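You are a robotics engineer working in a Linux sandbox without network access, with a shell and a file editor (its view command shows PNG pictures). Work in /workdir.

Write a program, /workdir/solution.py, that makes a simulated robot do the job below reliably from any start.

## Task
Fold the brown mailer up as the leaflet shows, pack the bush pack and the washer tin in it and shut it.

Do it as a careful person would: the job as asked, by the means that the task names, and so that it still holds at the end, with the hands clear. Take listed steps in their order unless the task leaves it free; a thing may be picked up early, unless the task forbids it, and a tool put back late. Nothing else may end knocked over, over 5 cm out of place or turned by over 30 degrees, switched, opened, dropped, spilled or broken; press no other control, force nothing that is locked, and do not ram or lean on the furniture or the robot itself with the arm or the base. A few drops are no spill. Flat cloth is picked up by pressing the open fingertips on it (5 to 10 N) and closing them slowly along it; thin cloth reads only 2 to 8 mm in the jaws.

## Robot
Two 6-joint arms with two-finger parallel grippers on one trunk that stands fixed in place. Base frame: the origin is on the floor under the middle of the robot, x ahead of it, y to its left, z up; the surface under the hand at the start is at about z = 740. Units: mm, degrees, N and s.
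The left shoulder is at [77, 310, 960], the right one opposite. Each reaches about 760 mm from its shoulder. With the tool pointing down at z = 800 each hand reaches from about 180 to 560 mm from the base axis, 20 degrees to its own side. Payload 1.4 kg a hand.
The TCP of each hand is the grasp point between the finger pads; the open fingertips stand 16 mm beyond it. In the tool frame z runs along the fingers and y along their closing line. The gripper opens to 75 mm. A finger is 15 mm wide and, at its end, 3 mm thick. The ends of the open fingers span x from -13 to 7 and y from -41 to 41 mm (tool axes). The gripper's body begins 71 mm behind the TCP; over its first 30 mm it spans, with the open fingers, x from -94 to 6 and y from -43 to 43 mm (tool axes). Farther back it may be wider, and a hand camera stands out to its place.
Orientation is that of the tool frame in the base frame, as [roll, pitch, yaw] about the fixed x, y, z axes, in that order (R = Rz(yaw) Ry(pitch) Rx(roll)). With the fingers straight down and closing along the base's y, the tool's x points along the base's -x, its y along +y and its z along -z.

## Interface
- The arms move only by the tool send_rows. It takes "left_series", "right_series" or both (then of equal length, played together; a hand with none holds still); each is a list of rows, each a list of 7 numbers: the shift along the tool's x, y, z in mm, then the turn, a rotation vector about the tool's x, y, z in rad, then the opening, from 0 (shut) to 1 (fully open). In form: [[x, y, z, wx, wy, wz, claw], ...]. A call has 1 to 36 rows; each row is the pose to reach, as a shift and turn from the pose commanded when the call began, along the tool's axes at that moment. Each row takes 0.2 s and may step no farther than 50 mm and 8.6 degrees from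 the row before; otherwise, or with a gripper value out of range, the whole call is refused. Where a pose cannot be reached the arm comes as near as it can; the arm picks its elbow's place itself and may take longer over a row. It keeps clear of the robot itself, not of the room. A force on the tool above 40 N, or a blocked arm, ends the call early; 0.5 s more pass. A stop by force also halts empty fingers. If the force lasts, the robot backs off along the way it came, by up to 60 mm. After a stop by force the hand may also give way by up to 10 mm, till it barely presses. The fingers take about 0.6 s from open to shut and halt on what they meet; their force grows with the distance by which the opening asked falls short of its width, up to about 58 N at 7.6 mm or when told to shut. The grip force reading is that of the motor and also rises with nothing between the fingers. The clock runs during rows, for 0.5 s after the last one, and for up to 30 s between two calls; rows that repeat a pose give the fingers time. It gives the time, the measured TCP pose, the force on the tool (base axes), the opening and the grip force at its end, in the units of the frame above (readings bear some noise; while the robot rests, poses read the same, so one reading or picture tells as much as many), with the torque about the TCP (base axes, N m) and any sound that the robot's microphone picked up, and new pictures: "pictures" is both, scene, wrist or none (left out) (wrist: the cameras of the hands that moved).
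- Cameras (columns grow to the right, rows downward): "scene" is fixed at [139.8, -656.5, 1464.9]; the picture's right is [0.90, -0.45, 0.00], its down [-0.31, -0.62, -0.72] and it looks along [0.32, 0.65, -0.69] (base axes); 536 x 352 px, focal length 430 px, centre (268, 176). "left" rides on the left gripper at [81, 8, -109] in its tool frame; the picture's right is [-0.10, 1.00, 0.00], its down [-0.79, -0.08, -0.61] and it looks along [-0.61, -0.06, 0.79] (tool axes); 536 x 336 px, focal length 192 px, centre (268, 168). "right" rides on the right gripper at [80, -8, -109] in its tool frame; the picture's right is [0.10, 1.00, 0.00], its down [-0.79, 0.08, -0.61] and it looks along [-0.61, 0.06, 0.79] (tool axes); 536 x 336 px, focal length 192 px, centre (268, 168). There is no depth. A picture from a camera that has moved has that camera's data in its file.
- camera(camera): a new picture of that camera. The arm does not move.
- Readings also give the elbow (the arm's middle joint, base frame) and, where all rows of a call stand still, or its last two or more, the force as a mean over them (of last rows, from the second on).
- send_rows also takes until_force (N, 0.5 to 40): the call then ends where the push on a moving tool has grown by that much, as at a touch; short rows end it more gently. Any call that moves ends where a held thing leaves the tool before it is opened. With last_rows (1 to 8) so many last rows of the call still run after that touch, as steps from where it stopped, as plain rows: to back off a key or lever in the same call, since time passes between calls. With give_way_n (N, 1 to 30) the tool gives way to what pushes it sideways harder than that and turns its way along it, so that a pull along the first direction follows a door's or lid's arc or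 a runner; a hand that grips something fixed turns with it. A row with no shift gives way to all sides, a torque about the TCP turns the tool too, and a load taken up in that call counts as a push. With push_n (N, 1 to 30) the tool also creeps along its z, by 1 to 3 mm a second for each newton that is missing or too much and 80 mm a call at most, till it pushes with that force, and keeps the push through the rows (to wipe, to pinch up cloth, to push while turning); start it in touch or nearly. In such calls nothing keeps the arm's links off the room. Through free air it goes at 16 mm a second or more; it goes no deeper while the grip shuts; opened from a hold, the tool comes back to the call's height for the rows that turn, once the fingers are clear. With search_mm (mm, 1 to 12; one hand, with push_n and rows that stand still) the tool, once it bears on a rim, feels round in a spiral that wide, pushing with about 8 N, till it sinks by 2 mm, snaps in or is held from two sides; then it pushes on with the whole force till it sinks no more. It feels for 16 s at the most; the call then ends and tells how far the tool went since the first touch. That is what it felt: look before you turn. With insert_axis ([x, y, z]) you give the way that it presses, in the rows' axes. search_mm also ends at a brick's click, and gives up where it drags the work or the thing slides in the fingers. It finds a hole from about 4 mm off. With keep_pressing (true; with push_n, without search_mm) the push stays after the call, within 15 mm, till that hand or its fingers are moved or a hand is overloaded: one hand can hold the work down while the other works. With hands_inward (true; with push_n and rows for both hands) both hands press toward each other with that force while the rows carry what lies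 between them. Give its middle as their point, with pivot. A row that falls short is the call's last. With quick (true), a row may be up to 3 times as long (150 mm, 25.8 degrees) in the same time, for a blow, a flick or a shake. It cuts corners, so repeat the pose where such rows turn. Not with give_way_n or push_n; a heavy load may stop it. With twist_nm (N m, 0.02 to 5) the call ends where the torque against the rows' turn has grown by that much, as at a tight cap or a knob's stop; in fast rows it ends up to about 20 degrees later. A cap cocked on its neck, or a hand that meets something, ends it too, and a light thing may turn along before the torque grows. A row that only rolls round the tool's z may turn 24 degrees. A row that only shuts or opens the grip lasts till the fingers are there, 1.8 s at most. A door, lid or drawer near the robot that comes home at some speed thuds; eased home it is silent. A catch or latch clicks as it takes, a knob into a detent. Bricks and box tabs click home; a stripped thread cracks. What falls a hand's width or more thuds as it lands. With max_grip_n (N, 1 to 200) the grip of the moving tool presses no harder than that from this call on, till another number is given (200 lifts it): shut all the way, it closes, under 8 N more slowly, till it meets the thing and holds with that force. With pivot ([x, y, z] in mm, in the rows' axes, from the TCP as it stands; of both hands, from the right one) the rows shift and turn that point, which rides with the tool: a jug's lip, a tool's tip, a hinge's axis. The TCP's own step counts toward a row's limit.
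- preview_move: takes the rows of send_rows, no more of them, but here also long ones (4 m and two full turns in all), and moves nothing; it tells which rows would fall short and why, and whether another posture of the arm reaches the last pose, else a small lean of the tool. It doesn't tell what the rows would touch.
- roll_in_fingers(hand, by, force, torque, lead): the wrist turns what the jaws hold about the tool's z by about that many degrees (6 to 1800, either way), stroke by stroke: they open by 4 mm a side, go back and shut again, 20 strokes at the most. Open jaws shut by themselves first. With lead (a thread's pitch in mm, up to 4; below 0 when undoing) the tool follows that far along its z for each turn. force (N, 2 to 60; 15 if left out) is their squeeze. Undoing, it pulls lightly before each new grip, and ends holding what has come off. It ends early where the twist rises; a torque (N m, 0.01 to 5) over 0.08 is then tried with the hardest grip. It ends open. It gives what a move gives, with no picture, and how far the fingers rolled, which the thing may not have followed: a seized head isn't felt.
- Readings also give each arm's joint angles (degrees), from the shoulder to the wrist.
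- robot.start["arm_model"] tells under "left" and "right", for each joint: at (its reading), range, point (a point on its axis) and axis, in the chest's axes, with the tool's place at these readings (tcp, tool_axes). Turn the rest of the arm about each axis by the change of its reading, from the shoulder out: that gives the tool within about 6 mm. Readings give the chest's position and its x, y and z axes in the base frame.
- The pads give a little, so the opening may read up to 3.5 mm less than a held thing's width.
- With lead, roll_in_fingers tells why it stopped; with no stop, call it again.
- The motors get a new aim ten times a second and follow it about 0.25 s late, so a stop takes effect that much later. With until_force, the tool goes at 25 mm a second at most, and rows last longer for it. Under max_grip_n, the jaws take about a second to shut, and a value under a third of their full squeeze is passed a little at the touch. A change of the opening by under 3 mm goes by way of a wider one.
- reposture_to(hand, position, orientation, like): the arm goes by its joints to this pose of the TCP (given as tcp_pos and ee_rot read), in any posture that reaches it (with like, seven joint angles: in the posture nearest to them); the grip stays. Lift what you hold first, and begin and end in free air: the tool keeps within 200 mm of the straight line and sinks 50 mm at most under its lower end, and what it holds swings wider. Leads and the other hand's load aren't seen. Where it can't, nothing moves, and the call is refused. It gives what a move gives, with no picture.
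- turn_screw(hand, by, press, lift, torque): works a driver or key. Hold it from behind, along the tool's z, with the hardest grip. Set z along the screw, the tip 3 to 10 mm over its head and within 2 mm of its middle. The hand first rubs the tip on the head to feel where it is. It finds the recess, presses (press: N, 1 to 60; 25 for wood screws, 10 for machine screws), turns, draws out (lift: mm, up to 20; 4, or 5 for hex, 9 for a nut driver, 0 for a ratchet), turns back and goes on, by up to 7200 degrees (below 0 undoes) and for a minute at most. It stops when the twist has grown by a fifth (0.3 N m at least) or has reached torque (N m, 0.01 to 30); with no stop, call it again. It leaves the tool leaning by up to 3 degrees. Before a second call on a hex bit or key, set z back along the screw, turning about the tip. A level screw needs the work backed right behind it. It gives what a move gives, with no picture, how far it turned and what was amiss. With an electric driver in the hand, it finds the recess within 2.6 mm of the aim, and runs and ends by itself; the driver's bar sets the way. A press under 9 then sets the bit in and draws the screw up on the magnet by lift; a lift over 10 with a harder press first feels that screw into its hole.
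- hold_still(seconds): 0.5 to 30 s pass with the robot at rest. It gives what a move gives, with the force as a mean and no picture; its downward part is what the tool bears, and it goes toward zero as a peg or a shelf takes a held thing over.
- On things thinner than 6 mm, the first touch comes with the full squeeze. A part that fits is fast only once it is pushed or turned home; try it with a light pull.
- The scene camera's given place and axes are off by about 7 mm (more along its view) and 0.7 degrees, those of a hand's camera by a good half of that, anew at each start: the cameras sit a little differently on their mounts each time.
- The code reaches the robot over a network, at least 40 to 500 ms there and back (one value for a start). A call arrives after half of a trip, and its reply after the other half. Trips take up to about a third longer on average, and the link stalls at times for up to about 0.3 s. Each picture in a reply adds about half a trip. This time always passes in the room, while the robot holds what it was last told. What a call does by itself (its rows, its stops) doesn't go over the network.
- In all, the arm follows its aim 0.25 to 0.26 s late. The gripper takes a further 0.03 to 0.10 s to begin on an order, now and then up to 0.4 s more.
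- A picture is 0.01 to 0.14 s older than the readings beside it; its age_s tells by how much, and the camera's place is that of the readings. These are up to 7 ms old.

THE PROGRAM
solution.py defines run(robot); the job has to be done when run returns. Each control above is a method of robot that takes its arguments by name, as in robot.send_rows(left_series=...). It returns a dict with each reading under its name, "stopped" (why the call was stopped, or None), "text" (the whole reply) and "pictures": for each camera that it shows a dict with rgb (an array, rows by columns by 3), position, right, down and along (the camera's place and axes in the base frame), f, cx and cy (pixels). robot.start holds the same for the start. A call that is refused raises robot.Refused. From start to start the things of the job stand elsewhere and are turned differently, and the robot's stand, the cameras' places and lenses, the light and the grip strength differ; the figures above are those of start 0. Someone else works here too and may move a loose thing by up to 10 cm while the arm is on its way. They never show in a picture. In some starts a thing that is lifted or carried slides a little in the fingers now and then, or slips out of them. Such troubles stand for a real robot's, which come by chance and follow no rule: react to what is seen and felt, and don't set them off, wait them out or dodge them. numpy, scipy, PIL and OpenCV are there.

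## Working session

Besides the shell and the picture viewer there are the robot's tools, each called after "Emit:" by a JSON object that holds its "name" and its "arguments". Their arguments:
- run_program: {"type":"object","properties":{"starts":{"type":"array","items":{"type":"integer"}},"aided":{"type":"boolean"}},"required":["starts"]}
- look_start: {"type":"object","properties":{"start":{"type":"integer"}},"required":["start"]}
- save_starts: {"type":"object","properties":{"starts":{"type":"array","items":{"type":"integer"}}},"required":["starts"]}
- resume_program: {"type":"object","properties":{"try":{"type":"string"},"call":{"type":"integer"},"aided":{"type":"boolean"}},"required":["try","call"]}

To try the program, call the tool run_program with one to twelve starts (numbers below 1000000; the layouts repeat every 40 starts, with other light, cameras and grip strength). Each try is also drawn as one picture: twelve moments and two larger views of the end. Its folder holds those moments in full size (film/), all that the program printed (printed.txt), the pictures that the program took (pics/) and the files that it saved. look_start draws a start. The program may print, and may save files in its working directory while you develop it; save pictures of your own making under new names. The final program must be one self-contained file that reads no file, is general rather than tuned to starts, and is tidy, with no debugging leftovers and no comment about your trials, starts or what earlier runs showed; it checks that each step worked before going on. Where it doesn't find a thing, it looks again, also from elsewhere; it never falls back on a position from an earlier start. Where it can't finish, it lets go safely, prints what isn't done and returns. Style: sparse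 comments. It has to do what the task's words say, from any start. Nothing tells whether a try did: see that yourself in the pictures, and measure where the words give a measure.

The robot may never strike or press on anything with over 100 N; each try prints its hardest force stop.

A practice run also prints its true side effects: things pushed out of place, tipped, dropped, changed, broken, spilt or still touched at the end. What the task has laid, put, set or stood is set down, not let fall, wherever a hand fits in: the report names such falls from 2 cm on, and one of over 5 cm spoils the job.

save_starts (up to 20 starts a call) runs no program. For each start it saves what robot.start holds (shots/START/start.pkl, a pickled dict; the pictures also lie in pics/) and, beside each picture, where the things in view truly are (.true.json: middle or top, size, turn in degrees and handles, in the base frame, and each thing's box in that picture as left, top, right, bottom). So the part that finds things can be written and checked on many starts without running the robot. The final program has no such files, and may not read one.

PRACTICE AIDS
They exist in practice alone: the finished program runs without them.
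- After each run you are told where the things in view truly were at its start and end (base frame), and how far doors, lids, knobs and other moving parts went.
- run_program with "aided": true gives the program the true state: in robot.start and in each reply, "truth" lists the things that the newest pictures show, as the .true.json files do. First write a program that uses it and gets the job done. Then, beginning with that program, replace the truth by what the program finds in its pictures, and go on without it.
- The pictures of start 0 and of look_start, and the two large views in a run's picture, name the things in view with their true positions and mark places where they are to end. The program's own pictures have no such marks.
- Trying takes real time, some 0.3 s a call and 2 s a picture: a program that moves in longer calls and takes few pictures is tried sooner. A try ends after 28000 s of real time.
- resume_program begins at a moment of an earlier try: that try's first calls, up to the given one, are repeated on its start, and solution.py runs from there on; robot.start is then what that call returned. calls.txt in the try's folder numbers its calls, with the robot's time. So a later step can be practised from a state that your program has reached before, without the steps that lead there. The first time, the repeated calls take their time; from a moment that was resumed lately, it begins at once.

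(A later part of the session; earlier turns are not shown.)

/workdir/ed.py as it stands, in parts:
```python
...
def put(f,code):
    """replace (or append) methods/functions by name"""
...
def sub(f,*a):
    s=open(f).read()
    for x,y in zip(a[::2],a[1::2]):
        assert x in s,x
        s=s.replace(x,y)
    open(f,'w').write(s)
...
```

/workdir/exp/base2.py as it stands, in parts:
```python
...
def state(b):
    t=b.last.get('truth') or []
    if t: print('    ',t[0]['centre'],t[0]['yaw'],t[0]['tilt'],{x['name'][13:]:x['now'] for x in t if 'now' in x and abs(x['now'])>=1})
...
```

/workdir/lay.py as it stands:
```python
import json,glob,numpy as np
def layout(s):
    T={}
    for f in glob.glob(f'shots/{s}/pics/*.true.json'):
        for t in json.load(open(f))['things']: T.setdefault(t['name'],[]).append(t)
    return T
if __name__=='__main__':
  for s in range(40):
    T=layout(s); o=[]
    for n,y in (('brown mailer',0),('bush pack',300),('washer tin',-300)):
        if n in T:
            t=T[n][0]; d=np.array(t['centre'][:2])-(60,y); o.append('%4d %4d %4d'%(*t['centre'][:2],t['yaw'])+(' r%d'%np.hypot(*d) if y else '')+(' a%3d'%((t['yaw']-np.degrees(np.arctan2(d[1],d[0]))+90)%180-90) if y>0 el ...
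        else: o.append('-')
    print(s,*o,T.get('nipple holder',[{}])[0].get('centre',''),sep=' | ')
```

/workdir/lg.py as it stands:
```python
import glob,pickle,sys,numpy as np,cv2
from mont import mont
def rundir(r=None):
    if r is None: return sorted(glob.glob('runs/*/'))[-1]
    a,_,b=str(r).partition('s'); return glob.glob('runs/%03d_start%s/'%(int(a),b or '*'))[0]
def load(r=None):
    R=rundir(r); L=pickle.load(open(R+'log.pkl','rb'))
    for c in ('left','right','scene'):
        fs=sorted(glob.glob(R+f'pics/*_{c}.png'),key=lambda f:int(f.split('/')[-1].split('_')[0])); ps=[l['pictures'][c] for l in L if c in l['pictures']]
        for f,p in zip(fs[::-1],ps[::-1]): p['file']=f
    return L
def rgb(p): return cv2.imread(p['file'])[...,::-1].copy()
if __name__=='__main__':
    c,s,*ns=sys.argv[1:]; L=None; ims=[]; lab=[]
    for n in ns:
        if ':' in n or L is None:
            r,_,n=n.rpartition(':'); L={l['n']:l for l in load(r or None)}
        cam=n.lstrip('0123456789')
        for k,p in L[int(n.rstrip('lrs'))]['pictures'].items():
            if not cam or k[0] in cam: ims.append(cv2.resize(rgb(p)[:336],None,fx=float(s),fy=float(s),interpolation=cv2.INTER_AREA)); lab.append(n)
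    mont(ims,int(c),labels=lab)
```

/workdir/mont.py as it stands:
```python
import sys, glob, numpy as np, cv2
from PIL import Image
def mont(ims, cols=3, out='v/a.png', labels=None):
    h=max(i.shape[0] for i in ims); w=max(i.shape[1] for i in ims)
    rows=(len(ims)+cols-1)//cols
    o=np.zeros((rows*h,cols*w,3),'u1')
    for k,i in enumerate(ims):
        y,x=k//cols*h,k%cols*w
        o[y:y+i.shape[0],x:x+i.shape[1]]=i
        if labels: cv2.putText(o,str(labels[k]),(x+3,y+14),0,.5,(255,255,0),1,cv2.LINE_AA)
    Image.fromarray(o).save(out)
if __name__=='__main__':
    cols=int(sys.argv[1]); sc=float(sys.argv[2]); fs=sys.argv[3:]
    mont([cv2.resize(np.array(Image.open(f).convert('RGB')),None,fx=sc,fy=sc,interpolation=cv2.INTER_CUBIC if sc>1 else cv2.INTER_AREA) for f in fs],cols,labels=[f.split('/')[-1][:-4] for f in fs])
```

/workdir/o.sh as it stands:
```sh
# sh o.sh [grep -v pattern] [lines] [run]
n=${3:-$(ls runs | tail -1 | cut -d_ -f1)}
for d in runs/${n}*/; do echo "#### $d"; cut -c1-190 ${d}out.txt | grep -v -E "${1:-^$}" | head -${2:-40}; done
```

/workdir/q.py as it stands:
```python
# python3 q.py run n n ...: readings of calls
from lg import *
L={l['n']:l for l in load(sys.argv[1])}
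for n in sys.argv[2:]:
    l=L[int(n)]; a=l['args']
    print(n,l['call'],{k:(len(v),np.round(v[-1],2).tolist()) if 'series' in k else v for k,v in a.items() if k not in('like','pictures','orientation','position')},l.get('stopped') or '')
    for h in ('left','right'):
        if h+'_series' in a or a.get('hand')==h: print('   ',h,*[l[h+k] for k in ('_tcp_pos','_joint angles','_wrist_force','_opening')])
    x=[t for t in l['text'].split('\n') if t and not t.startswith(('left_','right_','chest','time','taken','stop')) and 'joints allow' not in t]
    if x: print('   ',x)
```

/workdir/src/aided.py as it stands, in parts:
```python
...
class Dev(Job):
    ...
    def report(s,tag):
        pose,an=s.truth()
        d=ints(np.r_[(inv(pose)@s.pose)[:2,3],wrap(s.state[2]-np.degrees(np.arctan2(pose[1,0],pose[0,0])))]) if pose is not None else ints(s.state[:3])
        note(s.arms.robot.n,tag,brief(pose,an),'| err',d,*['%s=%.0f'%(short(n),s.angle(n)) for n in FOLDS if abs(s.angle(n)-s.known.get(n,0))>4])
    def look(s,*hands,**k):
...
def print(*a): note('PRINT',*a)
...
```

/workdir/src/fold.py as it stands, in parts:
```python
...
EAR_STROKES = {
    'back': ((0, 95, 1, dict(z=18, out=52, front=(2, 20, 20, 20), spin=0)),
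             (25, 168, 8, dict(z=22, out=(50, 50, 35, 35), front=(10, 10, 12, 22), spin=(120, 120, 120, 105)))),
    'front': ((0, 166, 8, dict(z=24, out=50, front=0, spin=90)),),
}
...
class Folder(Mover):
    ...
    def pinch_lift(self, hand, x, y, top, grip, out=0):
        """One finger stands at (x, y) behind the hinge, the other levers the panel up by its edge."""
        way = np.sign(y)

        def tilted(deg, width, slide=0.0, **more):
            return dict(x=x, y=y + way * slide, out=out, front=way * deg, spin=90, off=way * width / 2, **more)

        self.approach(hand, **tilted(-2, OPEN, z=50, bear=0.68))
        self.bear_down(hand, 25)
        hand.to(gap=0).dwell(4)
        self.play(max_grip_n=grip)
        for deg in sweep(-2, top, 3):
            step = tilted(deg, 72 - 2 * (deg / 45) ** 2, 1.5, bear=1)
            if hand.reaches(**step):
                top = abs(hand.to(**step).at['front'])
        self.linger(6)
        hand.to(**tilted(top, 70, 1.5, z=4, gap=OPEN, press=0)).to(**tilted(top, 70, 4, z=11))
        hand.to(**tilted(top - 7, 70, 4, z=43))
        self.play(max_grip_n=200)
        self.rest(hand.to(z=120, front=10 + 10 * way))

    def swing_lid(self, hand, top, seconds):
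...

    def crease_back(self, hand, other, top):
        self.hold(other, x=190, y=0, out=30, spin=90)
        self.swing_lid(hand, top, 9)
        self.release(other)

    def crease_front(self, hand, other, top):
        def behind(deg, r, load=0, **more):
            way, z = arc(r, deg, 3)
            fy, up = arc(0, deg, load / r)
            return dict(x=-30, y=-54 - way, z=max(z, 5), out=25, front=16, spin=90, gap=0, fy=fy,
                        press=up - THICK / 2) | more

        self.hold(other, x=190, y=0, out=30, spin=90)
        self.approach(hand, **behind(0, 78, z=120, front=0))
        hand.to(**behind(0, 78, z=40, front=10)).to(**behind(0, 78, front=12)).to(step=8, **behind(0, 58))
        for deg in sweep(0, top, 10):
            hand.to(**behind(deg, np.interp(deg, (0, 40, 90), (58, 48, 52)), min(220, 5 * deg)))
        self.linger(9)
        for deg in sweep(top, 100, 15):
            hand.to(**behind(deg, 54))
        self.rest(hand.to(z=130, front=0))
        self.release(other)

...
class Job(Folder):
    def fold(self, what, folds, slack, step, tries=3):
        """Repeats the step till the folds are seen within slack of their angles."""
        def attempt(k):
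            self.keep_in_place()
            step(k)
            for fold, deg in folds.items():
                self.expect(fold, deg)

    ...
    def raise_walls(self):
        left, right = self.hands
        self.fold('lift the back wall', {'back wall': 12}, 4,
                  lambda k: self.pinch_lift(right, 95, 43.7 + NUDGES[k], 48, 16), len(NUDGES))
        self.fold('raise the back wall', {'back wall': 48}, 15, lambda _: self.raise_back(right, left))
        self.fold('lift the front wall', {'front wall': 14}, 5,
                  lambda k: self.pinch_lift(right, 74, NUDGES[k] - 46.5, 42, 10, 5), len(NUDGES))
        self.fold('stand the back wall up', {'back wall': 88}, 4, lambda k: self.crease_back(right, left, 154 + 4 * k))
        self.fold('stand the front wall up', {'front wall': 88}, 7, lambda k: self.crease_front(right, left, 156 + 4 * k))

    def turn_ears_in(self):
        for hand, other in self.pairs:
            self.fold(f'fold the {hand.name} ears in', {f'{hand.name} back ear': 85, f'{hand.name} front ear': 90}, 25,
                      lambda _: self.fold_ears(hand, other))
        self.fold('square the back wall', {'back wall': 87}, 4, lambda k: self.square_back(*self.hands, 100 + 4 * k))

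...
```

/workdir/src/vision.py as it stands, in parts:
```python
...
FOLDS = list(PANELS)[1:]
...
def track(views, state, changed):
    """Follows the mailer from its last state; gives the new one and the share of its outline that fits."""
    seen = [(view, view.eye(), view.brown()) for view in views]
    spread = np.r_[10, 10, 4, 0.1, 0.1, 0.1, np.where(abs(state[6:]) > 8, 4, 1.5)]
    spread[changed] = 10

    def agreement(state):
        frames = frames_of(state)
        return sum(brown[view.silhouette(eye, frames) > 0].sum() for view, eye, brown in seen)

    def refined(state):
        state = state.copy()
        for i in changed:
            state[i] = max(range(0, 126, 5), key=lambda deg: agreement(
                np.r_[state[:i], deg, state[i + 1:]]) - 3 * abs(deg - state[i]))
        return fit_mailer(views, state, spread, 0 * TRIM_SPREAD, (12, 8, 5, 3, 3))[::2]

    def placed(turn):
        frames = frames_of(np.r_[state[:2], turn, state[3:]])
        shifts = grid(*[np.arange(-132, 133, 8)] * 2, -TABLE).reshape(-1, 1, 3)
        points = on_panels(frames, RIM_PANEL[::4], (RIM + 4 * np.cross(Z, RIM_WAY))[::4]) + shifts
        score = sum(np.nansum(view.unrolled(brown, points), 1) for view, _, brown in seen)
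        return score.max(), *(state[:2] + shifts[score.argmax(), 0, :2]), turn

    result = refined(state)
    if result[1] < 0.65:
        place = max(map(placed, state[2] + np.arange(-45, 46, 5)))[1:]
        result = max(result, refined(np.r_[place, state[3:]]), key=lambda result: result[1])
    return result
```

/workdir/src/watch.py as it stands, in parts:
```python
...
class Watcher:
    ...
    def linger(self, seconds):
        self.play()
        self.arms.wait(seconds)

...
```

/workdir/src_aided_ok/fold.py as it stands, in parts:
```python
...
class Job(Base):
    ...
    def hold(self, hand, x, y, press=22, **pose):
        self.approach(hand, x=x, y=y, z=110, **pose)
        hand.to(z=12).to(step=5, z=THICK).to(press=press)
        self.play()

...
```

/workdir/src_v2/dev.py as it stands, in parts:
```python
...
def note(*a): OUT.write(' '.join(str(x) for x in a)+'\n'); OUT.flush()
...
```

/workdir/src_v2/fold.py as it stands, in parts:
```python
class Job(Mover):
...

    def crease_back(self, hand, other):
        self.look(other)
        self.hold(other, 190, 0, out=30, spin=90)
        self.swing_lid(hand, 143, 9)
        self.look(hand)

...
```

Emit:
{"name": "resume_program", "arguments": {"try": "052_start28", "call": 221, "aided": true}}

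```text
start 28: the program ran to its end; ended at 557 s after 120 calls; force stops 1, the hardest at 49 N; side effects: none; picture: runs/055_start28/film.png
truly, at the start (base frame, mm): brown mailer middle [506.0, -272.0, 741.0], turned 146.0 degrees; bush pack middle [582.0, 97.0, 750.0], turned 75.0 degrees; brown mailer inside top [504.0, -275.0, 743.0], turned 146.0 degrees; washer tin middle [596.0, -527.0, 749.0], turned 149.0 degrees; sealing sleeve middle [423.0, 360.0, 749.0], turned -90.0 degrees; sealing sleeve middle [419.0, 420.0, 749.0], turned -90.0 degrees; blanking slide middle [491.0, 465.0, 799.0], turned -90.0 degrees; sealing sleeve middle [423.0, 480.0, 749.0], turned -90.0 degrees; test nipple middle [492.0, 380.0, 766.0], turned -90.0 degrees; blanking slide middle [539.0, 465.0, 799.0], turned -90.0 degrees; test nipple middle [540.0, 380.0, 766.0], turned -90.0 degrees; nipple holder middle [540.0, 380.0, 750.0], turned -90.0 degrees; brown mailer tuck flap middle [366.0, -482.0, 741.0], turned to -0.0 degrees (shut 90.0, open 0.0); slide holder middle [540.0, 465.0, 755.0], turned -90.0 degrees; brown mailer right lid wing middle [327.0, -359.0, 741.0], turned to 0.0 degrees (shut 90.0, open 0.0); blanking slide middle [587.0, 465.0, 799.0], turned -90.0 degrees
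truly, at the end (base frame, mm): brown mailer middle [394.0, -6.0, 742.0], turned -90.0 degrees; bush pack middle [521.0, 289.0, 750.0], turned 169.0 degrees; brown mailer inside top [398.0, -5.0, 743.0], turned -90.0 degrees; washer tin middle [596.0, -527.0, 749.0], turned 149.0 degrees; sealing sleeve middle [423.0, 360.0, 749.0], turned -90.0 degrees; brown mailer left lid wing middle [461.0, 96.0, 858.0], turned to 0.0 degrees (shut 90.0, open 0.0); brown mailer right lid wing middle [462.0, -106.0, 858.0], turned to 0.2 degrees (shut 90.0, open 0.0); sealing sleeve middle [419.0, 420.0, 749.0], turned -90.0 degrees; brown mailer left inner wall middle [393.0, 187.0, 741.0], turned to 0.6 degrees (shut 90.0, open 0.0); test nipple middle [492.0, 380.0, 766.0], turned -90.0 degrees; brown mailer right inner wall middle [395.0, -198.0, 742.0], turned to 0.0 degrees (shut 90.0, open 0.0); blanking slide middle [491.0, 465.0, 799.0], turned -90.0 degrees; brown mailer left wall top middle [393.0, 151.0, 742.0], turned to -0.6 degrees (shut 90.0, open 0.0); brown mailer right wall top middle [395.0, -162.0, 742.0], turned to 0.1 degrees (shut 90.0, open 0.0); brown mailer right front ear middle [329.0, -110.0, 774.0], turned to -37.7 degrees (shut 90.0, open 0.0); brown mailer left front ear middle [328.0, 98.0, 774.0], turned to -37.7 degrees (shut 90.0, open 0.0)
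truly, parts that move: brown mailer tuck flap turns from 90 (shut) to 0 (open) degrees: -0 at the start, -0 to 1.2 on the way, 0.7 at the end; brown mailer right lid wing turns from 90 (shut) to 0 (open) degrees: 0 at the start, 0 to 0.2 on the way, 0.2 at the end; brown mailer right inner wall turns from 90 (shut) to 0 (open) degrees: 0 at the start, 0 to 0 on the way, 0 at the end; brown mailer left inner wall turns from 90 (shut) to 0 (open) degrees: 0 at the start, 0 to 0.7 on the way, 0.6 at the end; brown mailer right wall top turns from 90 (shut) to 0 (open) degrees: 0 at the start, 0 to 0.1 on the way, 0.1 at the end; brown mailer left wall top turns from 90 (shut) to 0 (open) degrees: -0 at the start, -0.6 to -0 on the way, -0.6 at the end; brown mailer right outer wall turns from 90 (shut) to 0 (open) degrees: -0 at the start, -0 to 0.3 on the way, 0.1 at the end; brown mailer left outer wall turns from 90 (shut) to 0 (open) degrees: 0 at the start, -0.3 to 0.6 on the way, -0 at the end
```

```bash
cd /workdir && sh o.sh ')  | err' 120
```

```text
#### runs/055_start28/
== raise_walls() @ 221 t 283
-- lift the back wall
-- raise the back wall
-- lift the front wall
  ! 262 stopped in row 15 (right hand): the force on the tool passed its limit at 49 N (the readings are from after the stop); the command
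PRINT While trying to lift the front wall: stopped in row 15 (right hand): the force on the tool passed its limit at 49 N (the readings are from after the stop); the commanded pose is now th
-- stand the back wall up
-- stand the front wall up
FAILED Unfinished('stand the front wall up')
```

```bash
cd /workdir && sh o.sh 'zzz' 120 | awk '!s[$1]++' | tail -24; python3 q.py 55 259 260 261 262 263;python3 q.py 54 259 260 261 262; ls runs/055_start28/film
```

```text
#### runs/055_start28/
== raise_walls() @ 221 t 283
-- lift the back wall
224 look 0.99 (391.0 -3.4 0.4 y-90.0 t0)  | err [-4,-6,0]
228 look 0.98 (390.8 -3.4 0.3 y-89.9 t0)  | err [-3,-5,0]
239 look 0.98 (390.4 -4.0 0.4 y-89.5 t0)  | err [-4,-6,0] B=11
243 look 0.95 (390.3 -4.2 0.3 y-89.5 t0) B11 | err [-4,-7,0]
254 look 0.99 (393.9 -1.9 -0.1 y-87.1 t0)  | err [-4,-6,0] B=52
258 look 0.98 (393.9 -2.1 0.1 y-87.0 t0) B51 | err [-3,-6,0]
  ! 262 stopped in row 15 (right hand): the force on the tool passed its limit at 49 N (the readings are from after the stop); the command
PRINT While trying to lift the front wall: stopped in row 15 (right hand): the force on the tool passed its limit at 49 N (the readings are from after the stop); the commanded pose is now th
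268 look 0.98 (398.3 -3.9 -0.0 y-88.1 t0)  | err [-4,-6,0] F=13
272 look 0.95 (398.6 -3.8 0.0 y-87.9 t0) F15 B48 | err [-3,-7,0]
283 look 0.91 (398.0 -4.0 0.1 y-88.0 t0)  | err [-3,-6,0] B=85
287 look 0.95 (398.2 -4.0 0.2 y-88.1 t0) B85 lbe-8 | err [-2,-7,0] rbe=-3
299 look 0.88 (404.0 -4.0 0.1 y-87.0 t0) rfe-9 lfe-9 | err [-4,-6,1] F=80 rfe=0 rbe=-4 lfe=-1
303 look 0.87 (404.2 -4.2 0.2 y-86.8 t0) F86 rbe-8 | err [-5,-6,1] lfe=-1
309 look 0.92 (393.0 -5.0 0.1 y-90.0 t0)  | err [-4,-7,0] F=79 rfe=-5 lfe=-2
313 look 0.94 (393.1 -5.1 0.2 y-89.9 t0) B83 | err [-2,-7,0]
325 look 0.86 (393.0 -5.0 0.1 y-90.0 t0) rfe-26 lfe-26 | err [-4,-6,1] F=79 rfe=-6 lfe=-7
329 look 0.85 (393.5 -5.3 0.2 y-89.8 t0) F92 | err [-3,-7,0] F=83 rfe=-5 lfe=-9
341 look 0.84 (394.0 -6.0 0.1 y-90.0 t0) rfe-38 lfe-38 | err [-5,-6,1] F=79 rfe=-4 lfe=-1
FAILED Unfinished('stand the front wall up')
259 send_rows {'right_series': (7, [8.22, 11.24, 52.25, -0.04, -0.0, 0.0, 1.0])} 
    right [304.5, -77.3, 758.3] [45.6, 32.0, 0.0, 117.8, 24.2, 85.6, -46.4] [-0.2, 1.4, 5.9] 75.0
260 send_rows {'right_series': (2, [4.4, 14.66, 11.42, -0.06, -0.0, 0.01, 1.0])} 
    right [300.6, -80.0, 753.0] [45.9, 32.9, 0.0, 117.9, 24.3, 85.9, -46.2] [-3.6, 0.2, 26.9] 74.8
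261 send_rows {'right_series': (5, [-0.0, 0.0, 0.0, 0.0, -0.0, -0.0, 0.0]), 'max_grip_n': 10} 
    right [303.2, -80.2, 753.3] [45.8, 33.0, 0.0, 117.7, 24.2, 86.3, -46.5] [-1.8, 0.9, 26.9] 67.8
262 send_rows {'right_series': (15, [-16.0, -86.14, 13.75, -0.47, -0.06, -0.12, 0.0])} stopped in row 15 (right hand): the force on the tool passed its limit at 49 N (the readings are from after the stop); the commanded pose is now the measured one
    right [326.8, -78.2, 775.2] [34.2, 67.0, 0.0, 59.6, 87.0, 65.4, -62.9] [-7.8, -4.0, 4.7] 61.3
263 send_rows {'right_series': (8, [-8.7, 17.96, -38.84, 0.08, -0.02, -0.11, 0.98]), 'max_grip_n': 200} 
    right [339.6, -71.7, 812.1] [34.5, 59.2, 0.0, 62.0, 86.5, 66.1, -67.7] [-1.9, -0.7, -1.9] 73.1
259 send_rows {'right_series': (7, [9.51, 9.7, 52.04, -0.03, -0.0, 0.01, 1.0])} 
    right [299.3, -77.2, 758.2] [46.2, 31.6, 0.0, 118.6, 23.9, 85.7, -44.8] [0.4, 2.1, 8.8] 75.0
260 send_rows {'right_series': (2, [4.48, 14.32, 11.42, -0.06, -0.0, 0.01, 1.0])} 
    right [295.6, -80.3, 753.1] [46.3, 32.3, 0.0, 118.9, 23.7, 85.8, -44.7] [-3.7, 0.5, 28.6] 74.8
261 send_rows {'right_series': (5, [0.0, -0.0, 0.0, 0.0, -0.0, -0.0, 0.0]), 'max_grip_n': 10} 
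    right [297.8, -80.1, 753.6] [46.4, 32.4, 0.0, 118.8, 23.5, 86.4, -44.8] [-1.4, 0.6, 27.5] 68.0
262 send_rows {'right_series': (15, [-16.34, -85.56, 13.56, -0.47, -0.06, -0.12, 0.0])} 
    right [324.8, -80.0, 770.9] [34.0, 66.7, 0.0, 61.2, 86.0, 64.9, -65.0] [-4.5, -2.1, 31.3] 64.3
00_279s.png
01_299s.png
02_317s.png
03_336s.png
04_356s.png
05_377s.png
06_428s.png
07_451s.png
08_475s.png
09_504s.png
10_533s.png
11_557s.png
```

View /workdir/runs/055_start28/film.png

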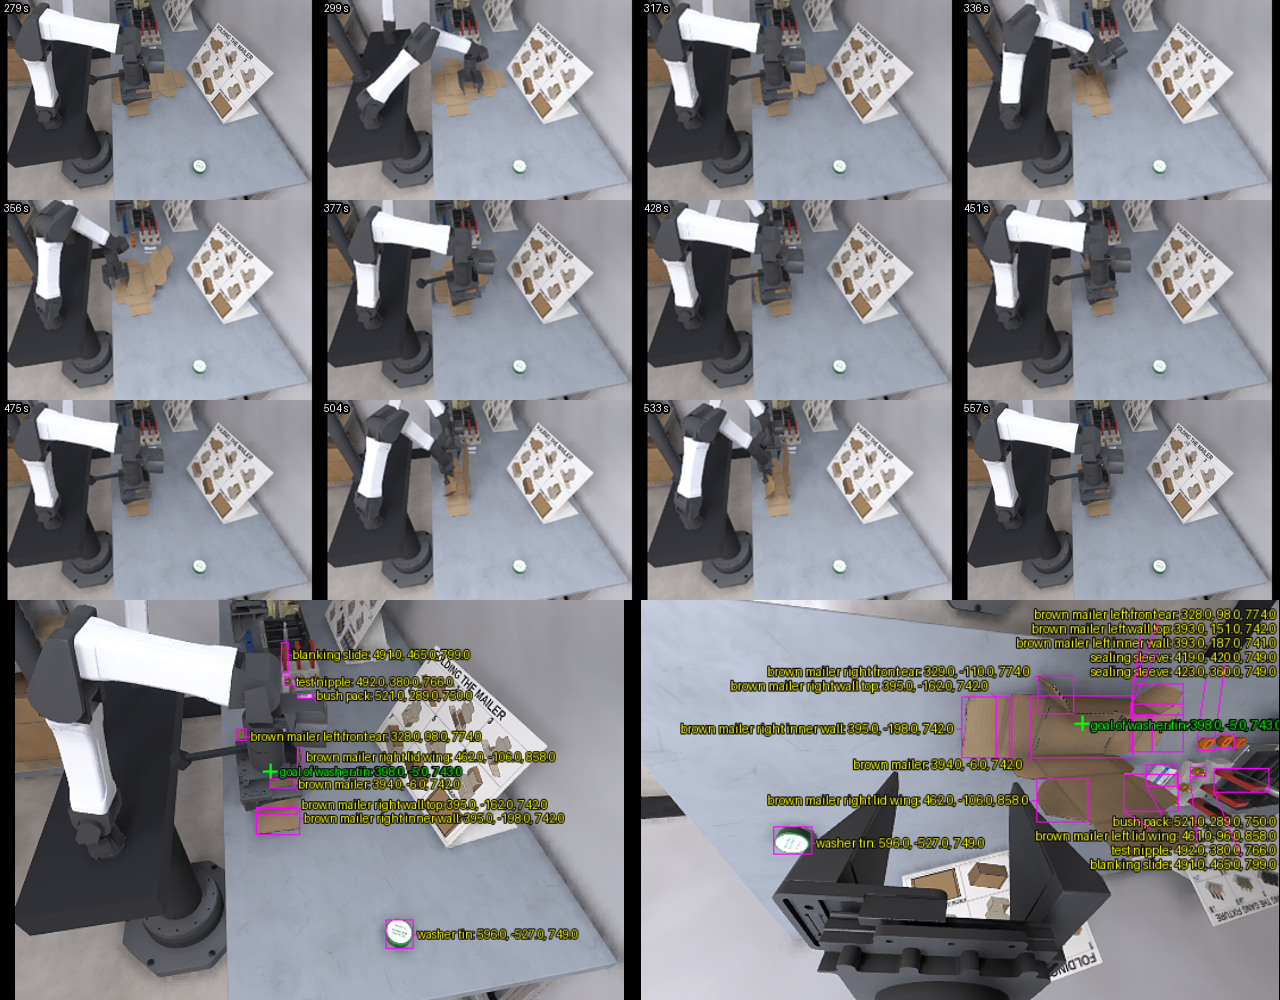

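```bash
cd /workdir && cat > t.py <<'E'
from ed import *
sub('src/fold.py',"{'back wall': 88}, 4, lambda k: self.crease_back(right, left, 154 + 4 * k)","{'back wall': 85}, 8, lambda _: self.crease_back(right, left)",
"{'front wall': 88}, 7, lambda k: self.crease_front(right, left, 156 + 4 * k)","{'front wall': 85}, 10, lambda _: self.crease_front(right, left)",
"{'back wall': 87}, 4, lambda k: self.square_back","{'back wall': 86}, 4, lambda k: self.square_back",
'''crease_back(self, hand, other, top):
        self.hold(other, x=190, y=0, out=30, spin=90)
        self.swing_lid(hand, top, 9)
''','''crease_back(self, hand, other):
        self.hold(other, x=190, y=0, out=30, spin=90)
        self.swing_lid(hand, 154, 20)
        self.expect(-8, 'left back ear', 'right back ear')
''','crease_front(self, hand, other, top)','crease_front(self, hand, other, top=154)',
'''        self.linger(9)
''','''        self.linger(15)
        self.expect(-8, 'left front ear', 'right front ear')
''','self.expect(fold, deg)','self.expect(deg, fold)',"(0, 95, 1,","(-8, 95, 1,","(0, 166, 8,","(-8, 166, 8,",
"1.5, bear=1)","1.5, bear=1, press=np.interp(deg, (15, 45), (25, 9 + grip)))")
put('src/watch.py','''
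    def expect(self, deg, *folds):
        self.state[[6 + FOLDS.index(fold) for fold in folds]] = deg
''')
sub('src/vision.py','abs(state[6:]) > 8','abs(state[6:]) > 4')
sub('src/aided.py',"""        note(s.arms.robot.n,tag,brief""","""        if getattr(s,'lastn',0)==s.arms.robot.n: return
        s.lastn=s.arms.robot.n
        note(s.arms.robot.n,tag,brief""")
E
python3 t.py;  python3 mk.py 52s28:221 'raise_walls()' '+turn_ears_in()' '+lock_sides()' '+pack()'
```

```text
runs/052_start28/
```

Emit:
{"name": "resume_program", "arguments": {"try": "052_start28", "call": 221, "aided": true}}

```text
start 28: the program ran to its end; ended at 1177 s after 493 calls; force stops 0; side effects: none; picture: runs/056_start28/film.png
truly, at the start (base frame, mm): brown mailer middle [506.0, -272.0, 741.0], turned 146.0 degrees; bush pack middle [582.0, 97.0, 750.0], turned 75.0 degrees; brown mailer inside top [504.0, -275.0, 743.0], turned 146.0 degrees; washer tin middle [596.0, -527.0, 749.0], turned 149.0 degrees; sealing sleeve middle [423.0, 360.0, 749.0], turned -90.0 degrees; sealing sleeve middle [419.0, 420.0, 749.0], turned -90.0 degrees; blanking slide middle [491.0, 465.0, 799.0], turned -90.0 degrees; sealing sleeve middle [423.0, 480.0, 749.0], turned -90.0 degrees; test nipple middle [492.0, 380.0, 766.0], turned -90.0 degrees; blanking slide middle [539.0, 465.0, 799.0], turned -90.0 degrees; test nipple middle [540.0, 380.0, 766.0], turned -90.0 degrees; nipple holder middle [540.0, 380.0, 750.0], turned -90.0 degrees; brown mailer tuck flap middle [366.0, -482.0, 741.0], turned to -0.0 degrees (shut 90.0, open 0.0); slide holder middle [540.0, 465.0, 755.0], turned -90.0 degrees; brown mailer right lid wing middle [327.0, -359.0, 741.0],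 turned to 0.0 degrees (shut 90.0, open 0.0); blanking slide middle [587.0, 465.0, 799.0], turned -90.0 degrees
truly, at the end (base frame, mm): brown mailer middle [394.0, -5.0, 741.0], turned -86.0 degrees; bush pack middle [521.0, 289.0, 750.0], turned 169.0 degrees; brown mailer inside top [398.0, -4.0, 743.0], turned -86.0 degrees; washer tin middle [395.0, -34.0, 752.0], turned 152.0 degrees; sealing sleeve middle [423.0, 360.0, 749.0], turned -90.0 degrees; brown mailer left lid wing middle [449.0, 100.0, 859.0], turned to 0.0 degrees (shut 90.0, open 0.0); sealing sleeve middle [419.0, 420.0, 749.0], turned -90.0 degrees; brown mailer right lid wing middle [463.0, -101.0, 859.0], turned to 0.5 degrees (shut 90.0, open 0.0); test nipple middle [492.0, 380.0, 766.0], turned -90.0 degrees; blanking slide middle [491.0, 465.0, 799.0], turned -90.0 degrees; brown mailer left wall top middle [388.0, 80.0, 807.0], turned to 79.6 degrees (shut 90.0, open 0.0); brown mailer right wall top middle [400.0, -90.0, 807.0], turned to 79.8 degrees (shut 90.0, open 0.0); test nipple middle [540.0, 380.0, 766.0], turned -90.0 degrees; sealing sleeve middle [423.0, 480.0, 749.0], turned -90.0 degrees; brown mailer left outer wall middle [388.0, 84.0, 774.0], turned to 89.7 degrees (shut 90.0, open 0.0); brown mailer right outer wall middle [400.0, -93.0, 774.0], turned to 89.6 degrees (shut 90.0, open 0.0)
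truly, parts that move: brown mailer tuck flap turns from 90 (shut) to 0 (open) degrees: -0 at the start, -0 to 1.3 on the way, 0.7 at the end; brown mailer right lid wing turns from 90 (shut) to 0 (open) degrees: 0 at the start, -0.2 to 0.7 on the way, 0.5 at the end; brown mailer right inner wall turns from 90 (shut) to 0 (open) degrees: 0 at the start, 0 to 104.4 on the way, 99.4 at the end; brown mailer left inner wall turns from 90 (shut) to 0 (open) degrees: 0 at the start, 0 to 110.5 on the way, 99.7 at the end; brown mailer right wall top turns from 90 (shut) to 0 (open) degrees: 0 at the start, 0 to 98.5 on the way, 79.8 at the end; brown mailer left wall top turns from 90 (shut) to 0 (open) degrees: -0 at the start, -0.7 to 95.7 on the way, 79.6 at the end; brown mailer right outer wall turns from 90 (shut) to 0 (open) degrees: -0 at the start, -0 to 90.5 on the way, 89.6 at the end; brown mailer left outer wall turns from 90 (shut) to 0 (open) degrees: 0 at the start, -0.3 to 90.5 on the way, 89.7 at the end
```

```bash
cd /workdir && sh o.sh 'look 0.9' 120
```

```text
#### runs/056_start28/
== raise_walls() @ 221 t 283
-- lift the back wall
239 look 0.71 (392.8 -4.8 8.6 y-89.3 t9)  | err [-3,-3,1]
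243 look 0.59 (392.8 -5.2 8.6 y-88.9 t9) B10 | err [-4,-4,0] B=0
254 look 0.45 (398.6 -5.0 19.7 y-88.0 t21)  | err [-5,-2,0] B=1
258 look 0.48 (398.5 -5.1 20.1 y-87.9 t21) B21 | err [-3,-1,0] B=0
-- raise the back wall
-- lift the front wall
-- stand the back wall up
-- stand the front wall up
== +turn_ears_in() @ 331 t 555
-- fold the right ears in
  339 (397.9 -3.1 0.2 y-87.3 t0) F90 rbe-11 | l e[-1,1,1] F[-1,1,2] op2
  340 (397.8 -3.2 0.3 y-87.3 t0)  | r e[1,-1,-1] F[2,5,-2] op0
  341 (394.4 -4.0 0.1 y-88.0 t0) B90 rbe88 | r e[2,1,-2] F[1,2,-2] op0
  343 (394.7 -3.8 0.2 y-87.8 t0) B86 rbe46 | r e[-1,1,2] F[1,1,3] op0
  344 (395.0 -3.5 0.3 y-87.6 t0) B74 rbe154 | r e[2,-4,-3] F[2,-3,1] op0
  346 (395.7 -3.1 0.1 y-87.4 t0) rbe91 | r e[-1,0,1] F[1,-3,1] op0
  347 (397.7 -1.9 0.1 y-87.3 t0) rfe161 | r e[2,5,-1] F[1,5,-2] op0
-- fold the left ears in
  360 (397.1 -1.9 0.3 y-87.1 t0) F90 | r e[0,0,1] F[0,0,2] op2
  361 (397.0 -1.9 0.3 y-87.1 t0)  | l e[0,0,4] F[1,-1,2] op0
  362 (396.4 -1.5 0.1 y-86.8 t0) B91 lbe88 | l e[2,0,-2] F[1,1,1] op0
  364 (396.6 -1.6 0.3 y-86.9 t0) B86 lbe47 | l e[-1,-1,1] F[1,-2,1] op0
  365 (397.0 -1.9 0.2 y-87.1 t0) B73 lbe154 | l e[3,-5,-3] F[2,-3,1] op0
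  367 (397.2 -2.0 0.3 y-87.2 t0) lbe92 | l e[0,0,1] F[1,-1,2] op0
  368 (397.9 -3.0 0.1 y-87.1 t0) lfe161 | l e[2,6,-1] F[2,3,0] op0
-- square the back wall
  381 (396.7 -2.4 0.2 y-87.1 t0) F90 | r e[0,0,1] F[2,-2,3] op2
  382 (396.6 -2.4 1.3 y-87.1 t1) B92 Lid9 | l e[0,-1,-1] F[1,5,1] op0
== +lock_sides() @ 391 t 717
-- lock the right side wall
398 look 0.88 (396.8 -2.4 0.1 y-87.1 t0) F88 B87 Lid2 | err [-3,-5,0]
  399 (396.9 -2.4 0.3 y-87.1 t0)  | l e[-1,0,1] F[0,-1,0] op2
  400 (397.4 -1.3 14.8 y-86.9 t10) F90 lO10 | l e[0,0,1] F[1,-1,6] op2 | r e[-1,0,1] F[0,-1,2] op0
  401 (397.6 -1.3 14.8 y-86.8 t10) rO4 | r e[1,-1,-1] F[-1,-1,1] op0
  402 (399.0 -0.2 0.3 y-86.6 t0) rO90 rT98 rI49 lO2 | l e[0,1,1] F[1,0,2] op2 | r e[-3,3,4] F[-2,1,4] op28
  403 (398.8 -0.4 0.2 y-86.6 t0) rfe91 rT84 rI81 | r e[-5,2,2] F[0,1,1] op16
  404 (398.8 -0.0 0.1 y-86.4 t0) rfe94 rT81 rI85 | r e[-6,2,2] F[4,-1,5] op20
  405 (397.3 -2.0 0.3 y-86.9 t0) rfe89 rO51 rT52 rI54 | r e[-1,2,-1] F[-2,4,0] op40
  406 (396.7 -1.8 0.1 y-87.2 t0) rO48 rT59 rI61 | r e[6,-9,-8] F[1,-2,23] op0
417 look 0.75 (396.9 -1.9 0.1 y-87.1 t0) F88 | err [-3,-6,0] rbe=95 rT=91 rI=99
  418 (397.6 -1.9 0.2 y-87.1 t0) rbe89 | l e[-1,0,0] F[1,0,3] op2
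  419 (397.9 -1.4 0.1 y-86.9 t0) F90 B85 rO88 rT75 rI78 | r e[-1,2,2] F[-1,0,2] op29
  420 (398.3 -1.8 0.2 y-86.9 t0) rI104 | r e[-1,2,0] F[1,-3,1] op9
  ! 421 heard: click, click
  421 (398.9 -0.9 0.3 y-86.7 t0) rO90 rT80 rI101 | r e[-1,1,0] F[6,-2,4] op13
  422 (398.8 -0.8 0.3 y-86.8 t0)  | r e[-1,1,-1] F[-2,3,0] op40
  423 (398.3 -1.0 0.2 y-86.9 t0)  | r e[5,-8,-7] F[2,-1,24] op0
-- lock the left side wall
  435 (398.0 -1.0 0.3 y-87.0 t0)  | r e[0,1,1] F[1,-1,2] op2
  436 (398.9 -2.0 15.3 y-87.3 t10)  | l e[1,0,-1] F[-1,0,2] op0 | r e[0,1,1] F[1,0,8] op2
  437 (398.9 -1.9 15.6 y-87.3 t10) lO3 | l e[-1,-1,-1] F[-1,-1,3] op0
  438 (399.1 -2.2 0.1 y-87.4 t0) lO90 lT96 lI52 | l e[-2,3,4] F[1,-1,5] op29 | r e[-1,1,1] F[0,-1,0] op2
  439 (399.1 -1.9 0.3 y-87.3 t0) lfe91 lT84 lI82 | l e[-5,2,1] F[2,-2,1] op16
  440 (399.2 -2.3 0.1 y-87.4 t0) lfe94 lT81 lI85 | l e[-4,1,1] F[0,0,5] op21
  441 (397.7 -0.8 0.2 y-87.0 t0) lfe89 lbe88 lO51 lT50 lI47 | l e[0,1,-1] F[-2,3,-1] op40
  442 (397.6 -0.9 0.1 y-87.0 t0) lbe91 lO47 lT63 lI57 | l e[4,-6,-7] F[1,-1,22] op0
449 look 0.89 (397.9 -0.8 -0.1 y-87.0 t0) lT50 lI47 | err [-3,-6,0] rfe=82 rO=94 rT=55 rI=108 lfe=98 lT=43 lI=100
453 look 0.81 (397.8 -0.9 0.1 y-87.0 t0)  | err [-3,-7,0] rfe=79 rO=94 rT=52 rI=109 lfe=99 lT=39 lI=99
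  454 (396.2 -0.9 0.2 y-87.2 t0)  | r e[-1,0,1] F[0,0,0] op2
  455 (396.3 -1.3 0.1 y-87.1 t0) lO88 lT80 lI72 | l e[0,2,2] F[3,-4,2] op29
  456 (396.6 -1.7 0.1 y-87.1 t0) lO90 lT73 lI98 | l e[-3,1,1] F[3,-3,2] op13
  457 (397.2 -2.6 0.2 y-87.4 t0) lfe93 | l e[-3,1,1] F[6,-2,3] op18
  458 (395.8 -0.7 0.4 y-86.9 t0) lfe89 lbe88 lO52 lT50 lI56 | l e[0,1,0] F[-3,4,-1] op40
  459 (395.9 -1.0 0.1 y-86.8 t0) lbe91 lT56 lI63 | l e[4,-5,-7] F[1,-2,22] op0
466 look 0.87 (396.0 -1.1 -0.1 y-86.9 t0) lT51 lI56 | err [-3,-6,0] rfe=78 rO=94 rT=54 rI=109 lfe=99 lT=70 lI=121
470 look 0.81 (396.0 -1.1 0.1 y-86.9 t0)  | err [-3,-7,0] rfe=77 rbe=83 rO=94 rT=53 rI=110 lfe=99 lT=66 lI=124
  471 (394.0 -1.0 0.2 y-87.2 t0)  | r e[-1,0,0] F[1,-2,1] op2
  472 (394.7 -1.6 -0.0 y-87.2 t0) lO88 lT77 lI78 | l e[1,2,2] F[0,0,4] op27
  473 (395.2 -1.8 0.2 y-87.1 t0) lT70 lI110 | l e[0,1,1] F[-3,1,0] op9
  ! 474 heard: click, click
  474 (396.0 -2.4 0.4 y-87.3 t0) lO90 lT80 lI101 | l e[0,1,1] F[7,-2,3] op13
  475 (395.7 -2.3 0.3 y-87.3 t0)  | l e[0,1,0] F[-1,1,-2] op40
  476 (395.7 -2.4 0.1 y-87.2 t0)  | l e[4,-6,-8] F[1,0,24] op0
== +pack() @ 484 t 921
-- pack the washer tin
488 washer tin [594,-520,0] [596,-527,749,149,0]
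491 washer tin [594,-520,0] [596,-527,749,149,0]
  492 (396.0 -2.0 -0.0 y-86.9 t0)  | r e[-1,0,0] F[0,0,0] op50
  493 (395.8 -2.3 -0.0 y-87.2 t0)  | r e[1,-1,-2] F[0,4,-3] op50
  496 (395.8 -2.2 0.0 y-87.2 t0)  | r e[1,-1,0] F[2,-2,2] op50
  497 (394.2 -4.8 0.1 y-86.1 t0)  | r e[-2,1,-1] F[-3,4,-1] op61
506 washer tin False [395,-34,752,152,0]
511 washer tin False [395,-34,752,152,0]
PRINT While trying to pack the washer tin: the washer tin is not in sight
549 washer tin False [395,-34,752,152,0]
554 washer tin False [395,-34,752,152,0]
PRINT While trying to pack the washer tin: the washer tin is not in sight
592 washer tin False [395,-34,752,152,0]
597 washer tin False [395,-34,752,152,0]
PRINT While trying to pack the washer tin: the washer tin is not in sight
635 washer tin False [395,-34,752,152,0]
640 washer tin False [395,-34,752,152,0]
PRINT While trying to pack the washer tin: the washer tin is not in sight
678 washer tin False [395,-34,752,152,0]
683 washer tin False [395,-34,752,152,0]
PRINT While trying to pack the washer tin: the washer tin is not in sight
FAILED Unfinished('pack the washer tin')
```

```bash
cd /workdir && python3 lg.py 2 1 56:506r 497r 496r 495l; python3 -c "
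import pickle;print(list(pickle.load(open('runs/056_start28/snaps.pkl','rb'))))"
```

```text
[331, 391, 484]
```

View /workdir/v/a.png

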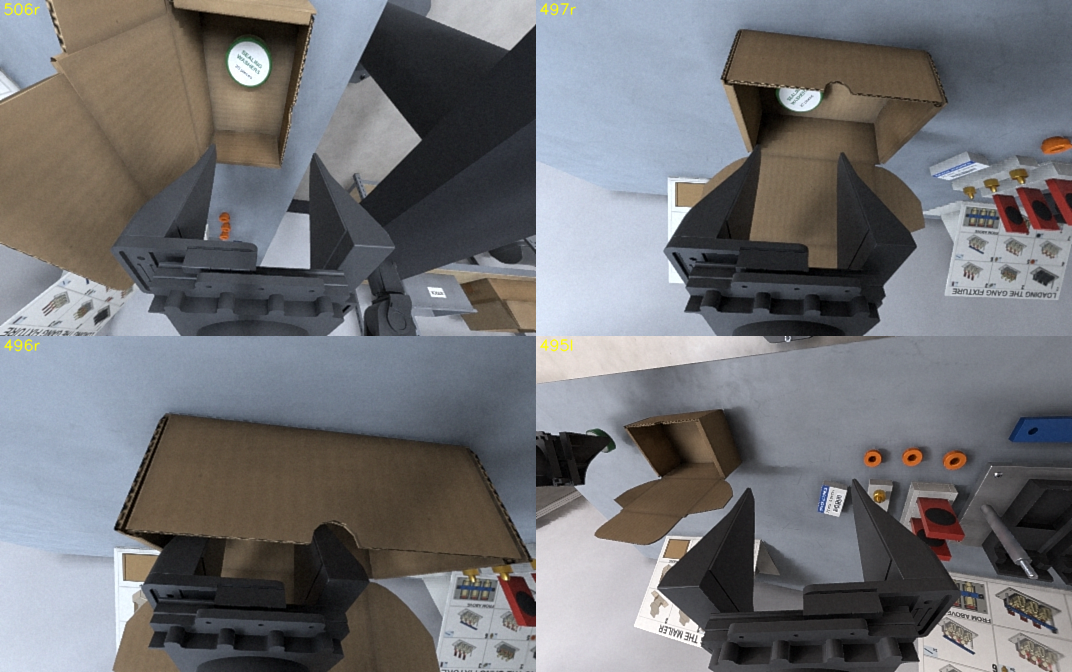

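```bash
cd /workdir && cat vis.py; grep -n "state\[" src/*.py | grep -v "state\[:[23]\]\|state\[[012]\]" | cut -c1-170; grep -n "19\b\|len(FOLDS)\|pose_of" src/*.py sim.py | cut -c1-150
```

```text
from lg import *
import time
for m in 'kin card arms vision items push'.split(): exec(compile(open(f'src/{m}.py').read(),f'src/{m}.py','exec'))
exec(open('src/dev.py').read().replace("open('out.txt'","open('/dev/null'"))
np.set_printoptions(precision=2,suppress=True,linewidth=200)
class Stub: start=None
Arms.picture=lambda s,h:s.reply['pictures'][h.name]
def mkarms(): return Arms(Stub,frame(rot(Z,-90),(375,0,740)))
def views_of(a,ls,hs=HANDS):
    o=[]
    for l in ls:
        for h in a.hands:
            if h.name in l['pictures'] and h.name in hs:
                p=l['pictures'][h.name]
                if 'rgb' not in p: p['rgb']=rgb(p)
                a.reply=l; o.append(View(a,h)); o[-1].n=l['n']
    return o
def draw(v,state=None,reach=3,scale=1):
    im=v.rgb.astype('u1').copy(); im[np.isnan(v.tint)]//=2; im[np.isnan(v.tint),2]+=60
    if state is not None:
        F=frames_of(state); e=v.eye(); panel,rim,found,normal,_=v.card_edges(e,F,reach)
        m=v.silhouette(e,F); im[(m-cv2.erode(m,np.ones((2,2))))>0]=(255,0,0)
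        for u in found: cv2.circle(im,tuple(np.round(u).astype(int)),0,(0,255,0))
    return cv2.resize(im,None,fx=scale,fy=scale,interpolation=cv2.INTER_AREA)
def true_state(L):
    tr=[t for l in L for t in l.get('truth') or []]; P,an=truth_state(tr,dict.fromkeys(PANELS,0))
    return np.r_[P[:2,3],np.degrees(np.arctan2(P[1,0],P[0,0])),0,0,0,[an[k] for k in FOLDS]]
def survey(L):
    a=mkarms(); vs=views_of(a,L)
    for h in a.hands: w=[v for v in vs if v.hand is h]; fit_mount(w); learn_table_tint(w)
    vs=views_of(a,L); st=find_blank(vs)
    st,tr,share=fit_mailer(vs,st,np.r_[30,30,10,np.zeros(19)],TRIM_SPREAD,(25,20,14,8,4,3,3))
    for h in a.hands: h.trim=tr[h]
    return a,views_of(a,L),st,share
src/push.py:58:    rim = rim_of(np.r_[0, 0, 0, -TABLE, state[4:]])
src/vision.py:78:    return np.array(list(panel_frames(pose_of(state), dict(zip(FOLDS, state[6:]))).values()))
src/vision.py:234:    spread = np.r_[10, 10, 4, 0.1, 0.1, 0.1, np.where(abs(state[6:]) > 4, 4, 1.5)]
src/vision.py:244:            state[i] = max(range(0, 126, 5), key=lambda deg: agreement(
src/vision.py:245:                np.r_[state[:i], deg, state[i + 1:]]) - 3 * abs(deg - state[i]))
src/vision.py:258:        result = max(result, refined(np.r_[place, state[3:]]), key=lambda result: result[1])
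src/watch.py:40:        return self.state[6 + FOLDS.index(fold)]
src/watch.py:43:        self.state[[6 + FOLDS.index(fold) for fold in folds]] = deg
src/card.py:29:                    (160.1, -51.4), (222.6, -48.3), (222.6, -39), (225.8, -37), (225.8, -19), (222.6, -17),
src/card.py:30:                    (222.6, 17), (225.8, 19), (225.8, 37), (222.6, 39), (222.6, 48.3), (160.1, 51.4)]),
src/items.py:16:        (oblong(31, 14, 19), (135, 160, 205)), (oblong(22, -19, -9), (160,) * 3), (oblong(28, -1, 3), (200,) * 3)]),
src/vision.py:72:def pose_of(state):
src/vision.py:78:    return np.array(list(panel_frames(pose_of(state), dict(zip(FOLDS, state[6:]))).values()))
src/vision.py:206:    return np.r_[best_match(np.tanh(evidence / 3), points, stamp, range(-270, 90, 4))[1:], np.zeros(3 + len(FOLDS))]
src/watch.py:71:        self.state, trims, share = fit_mailer(views, self.state, np.r_[30, 30, 10, [0] * 19], TRIM_SPREAD, reaches)
sim.py:47:        s.state=np.r_[P('brown mailer'),np.zeros(19)]; s.true={n:P(n) for n in ns['ITEMS']}; s.places=dict(s.true)
```

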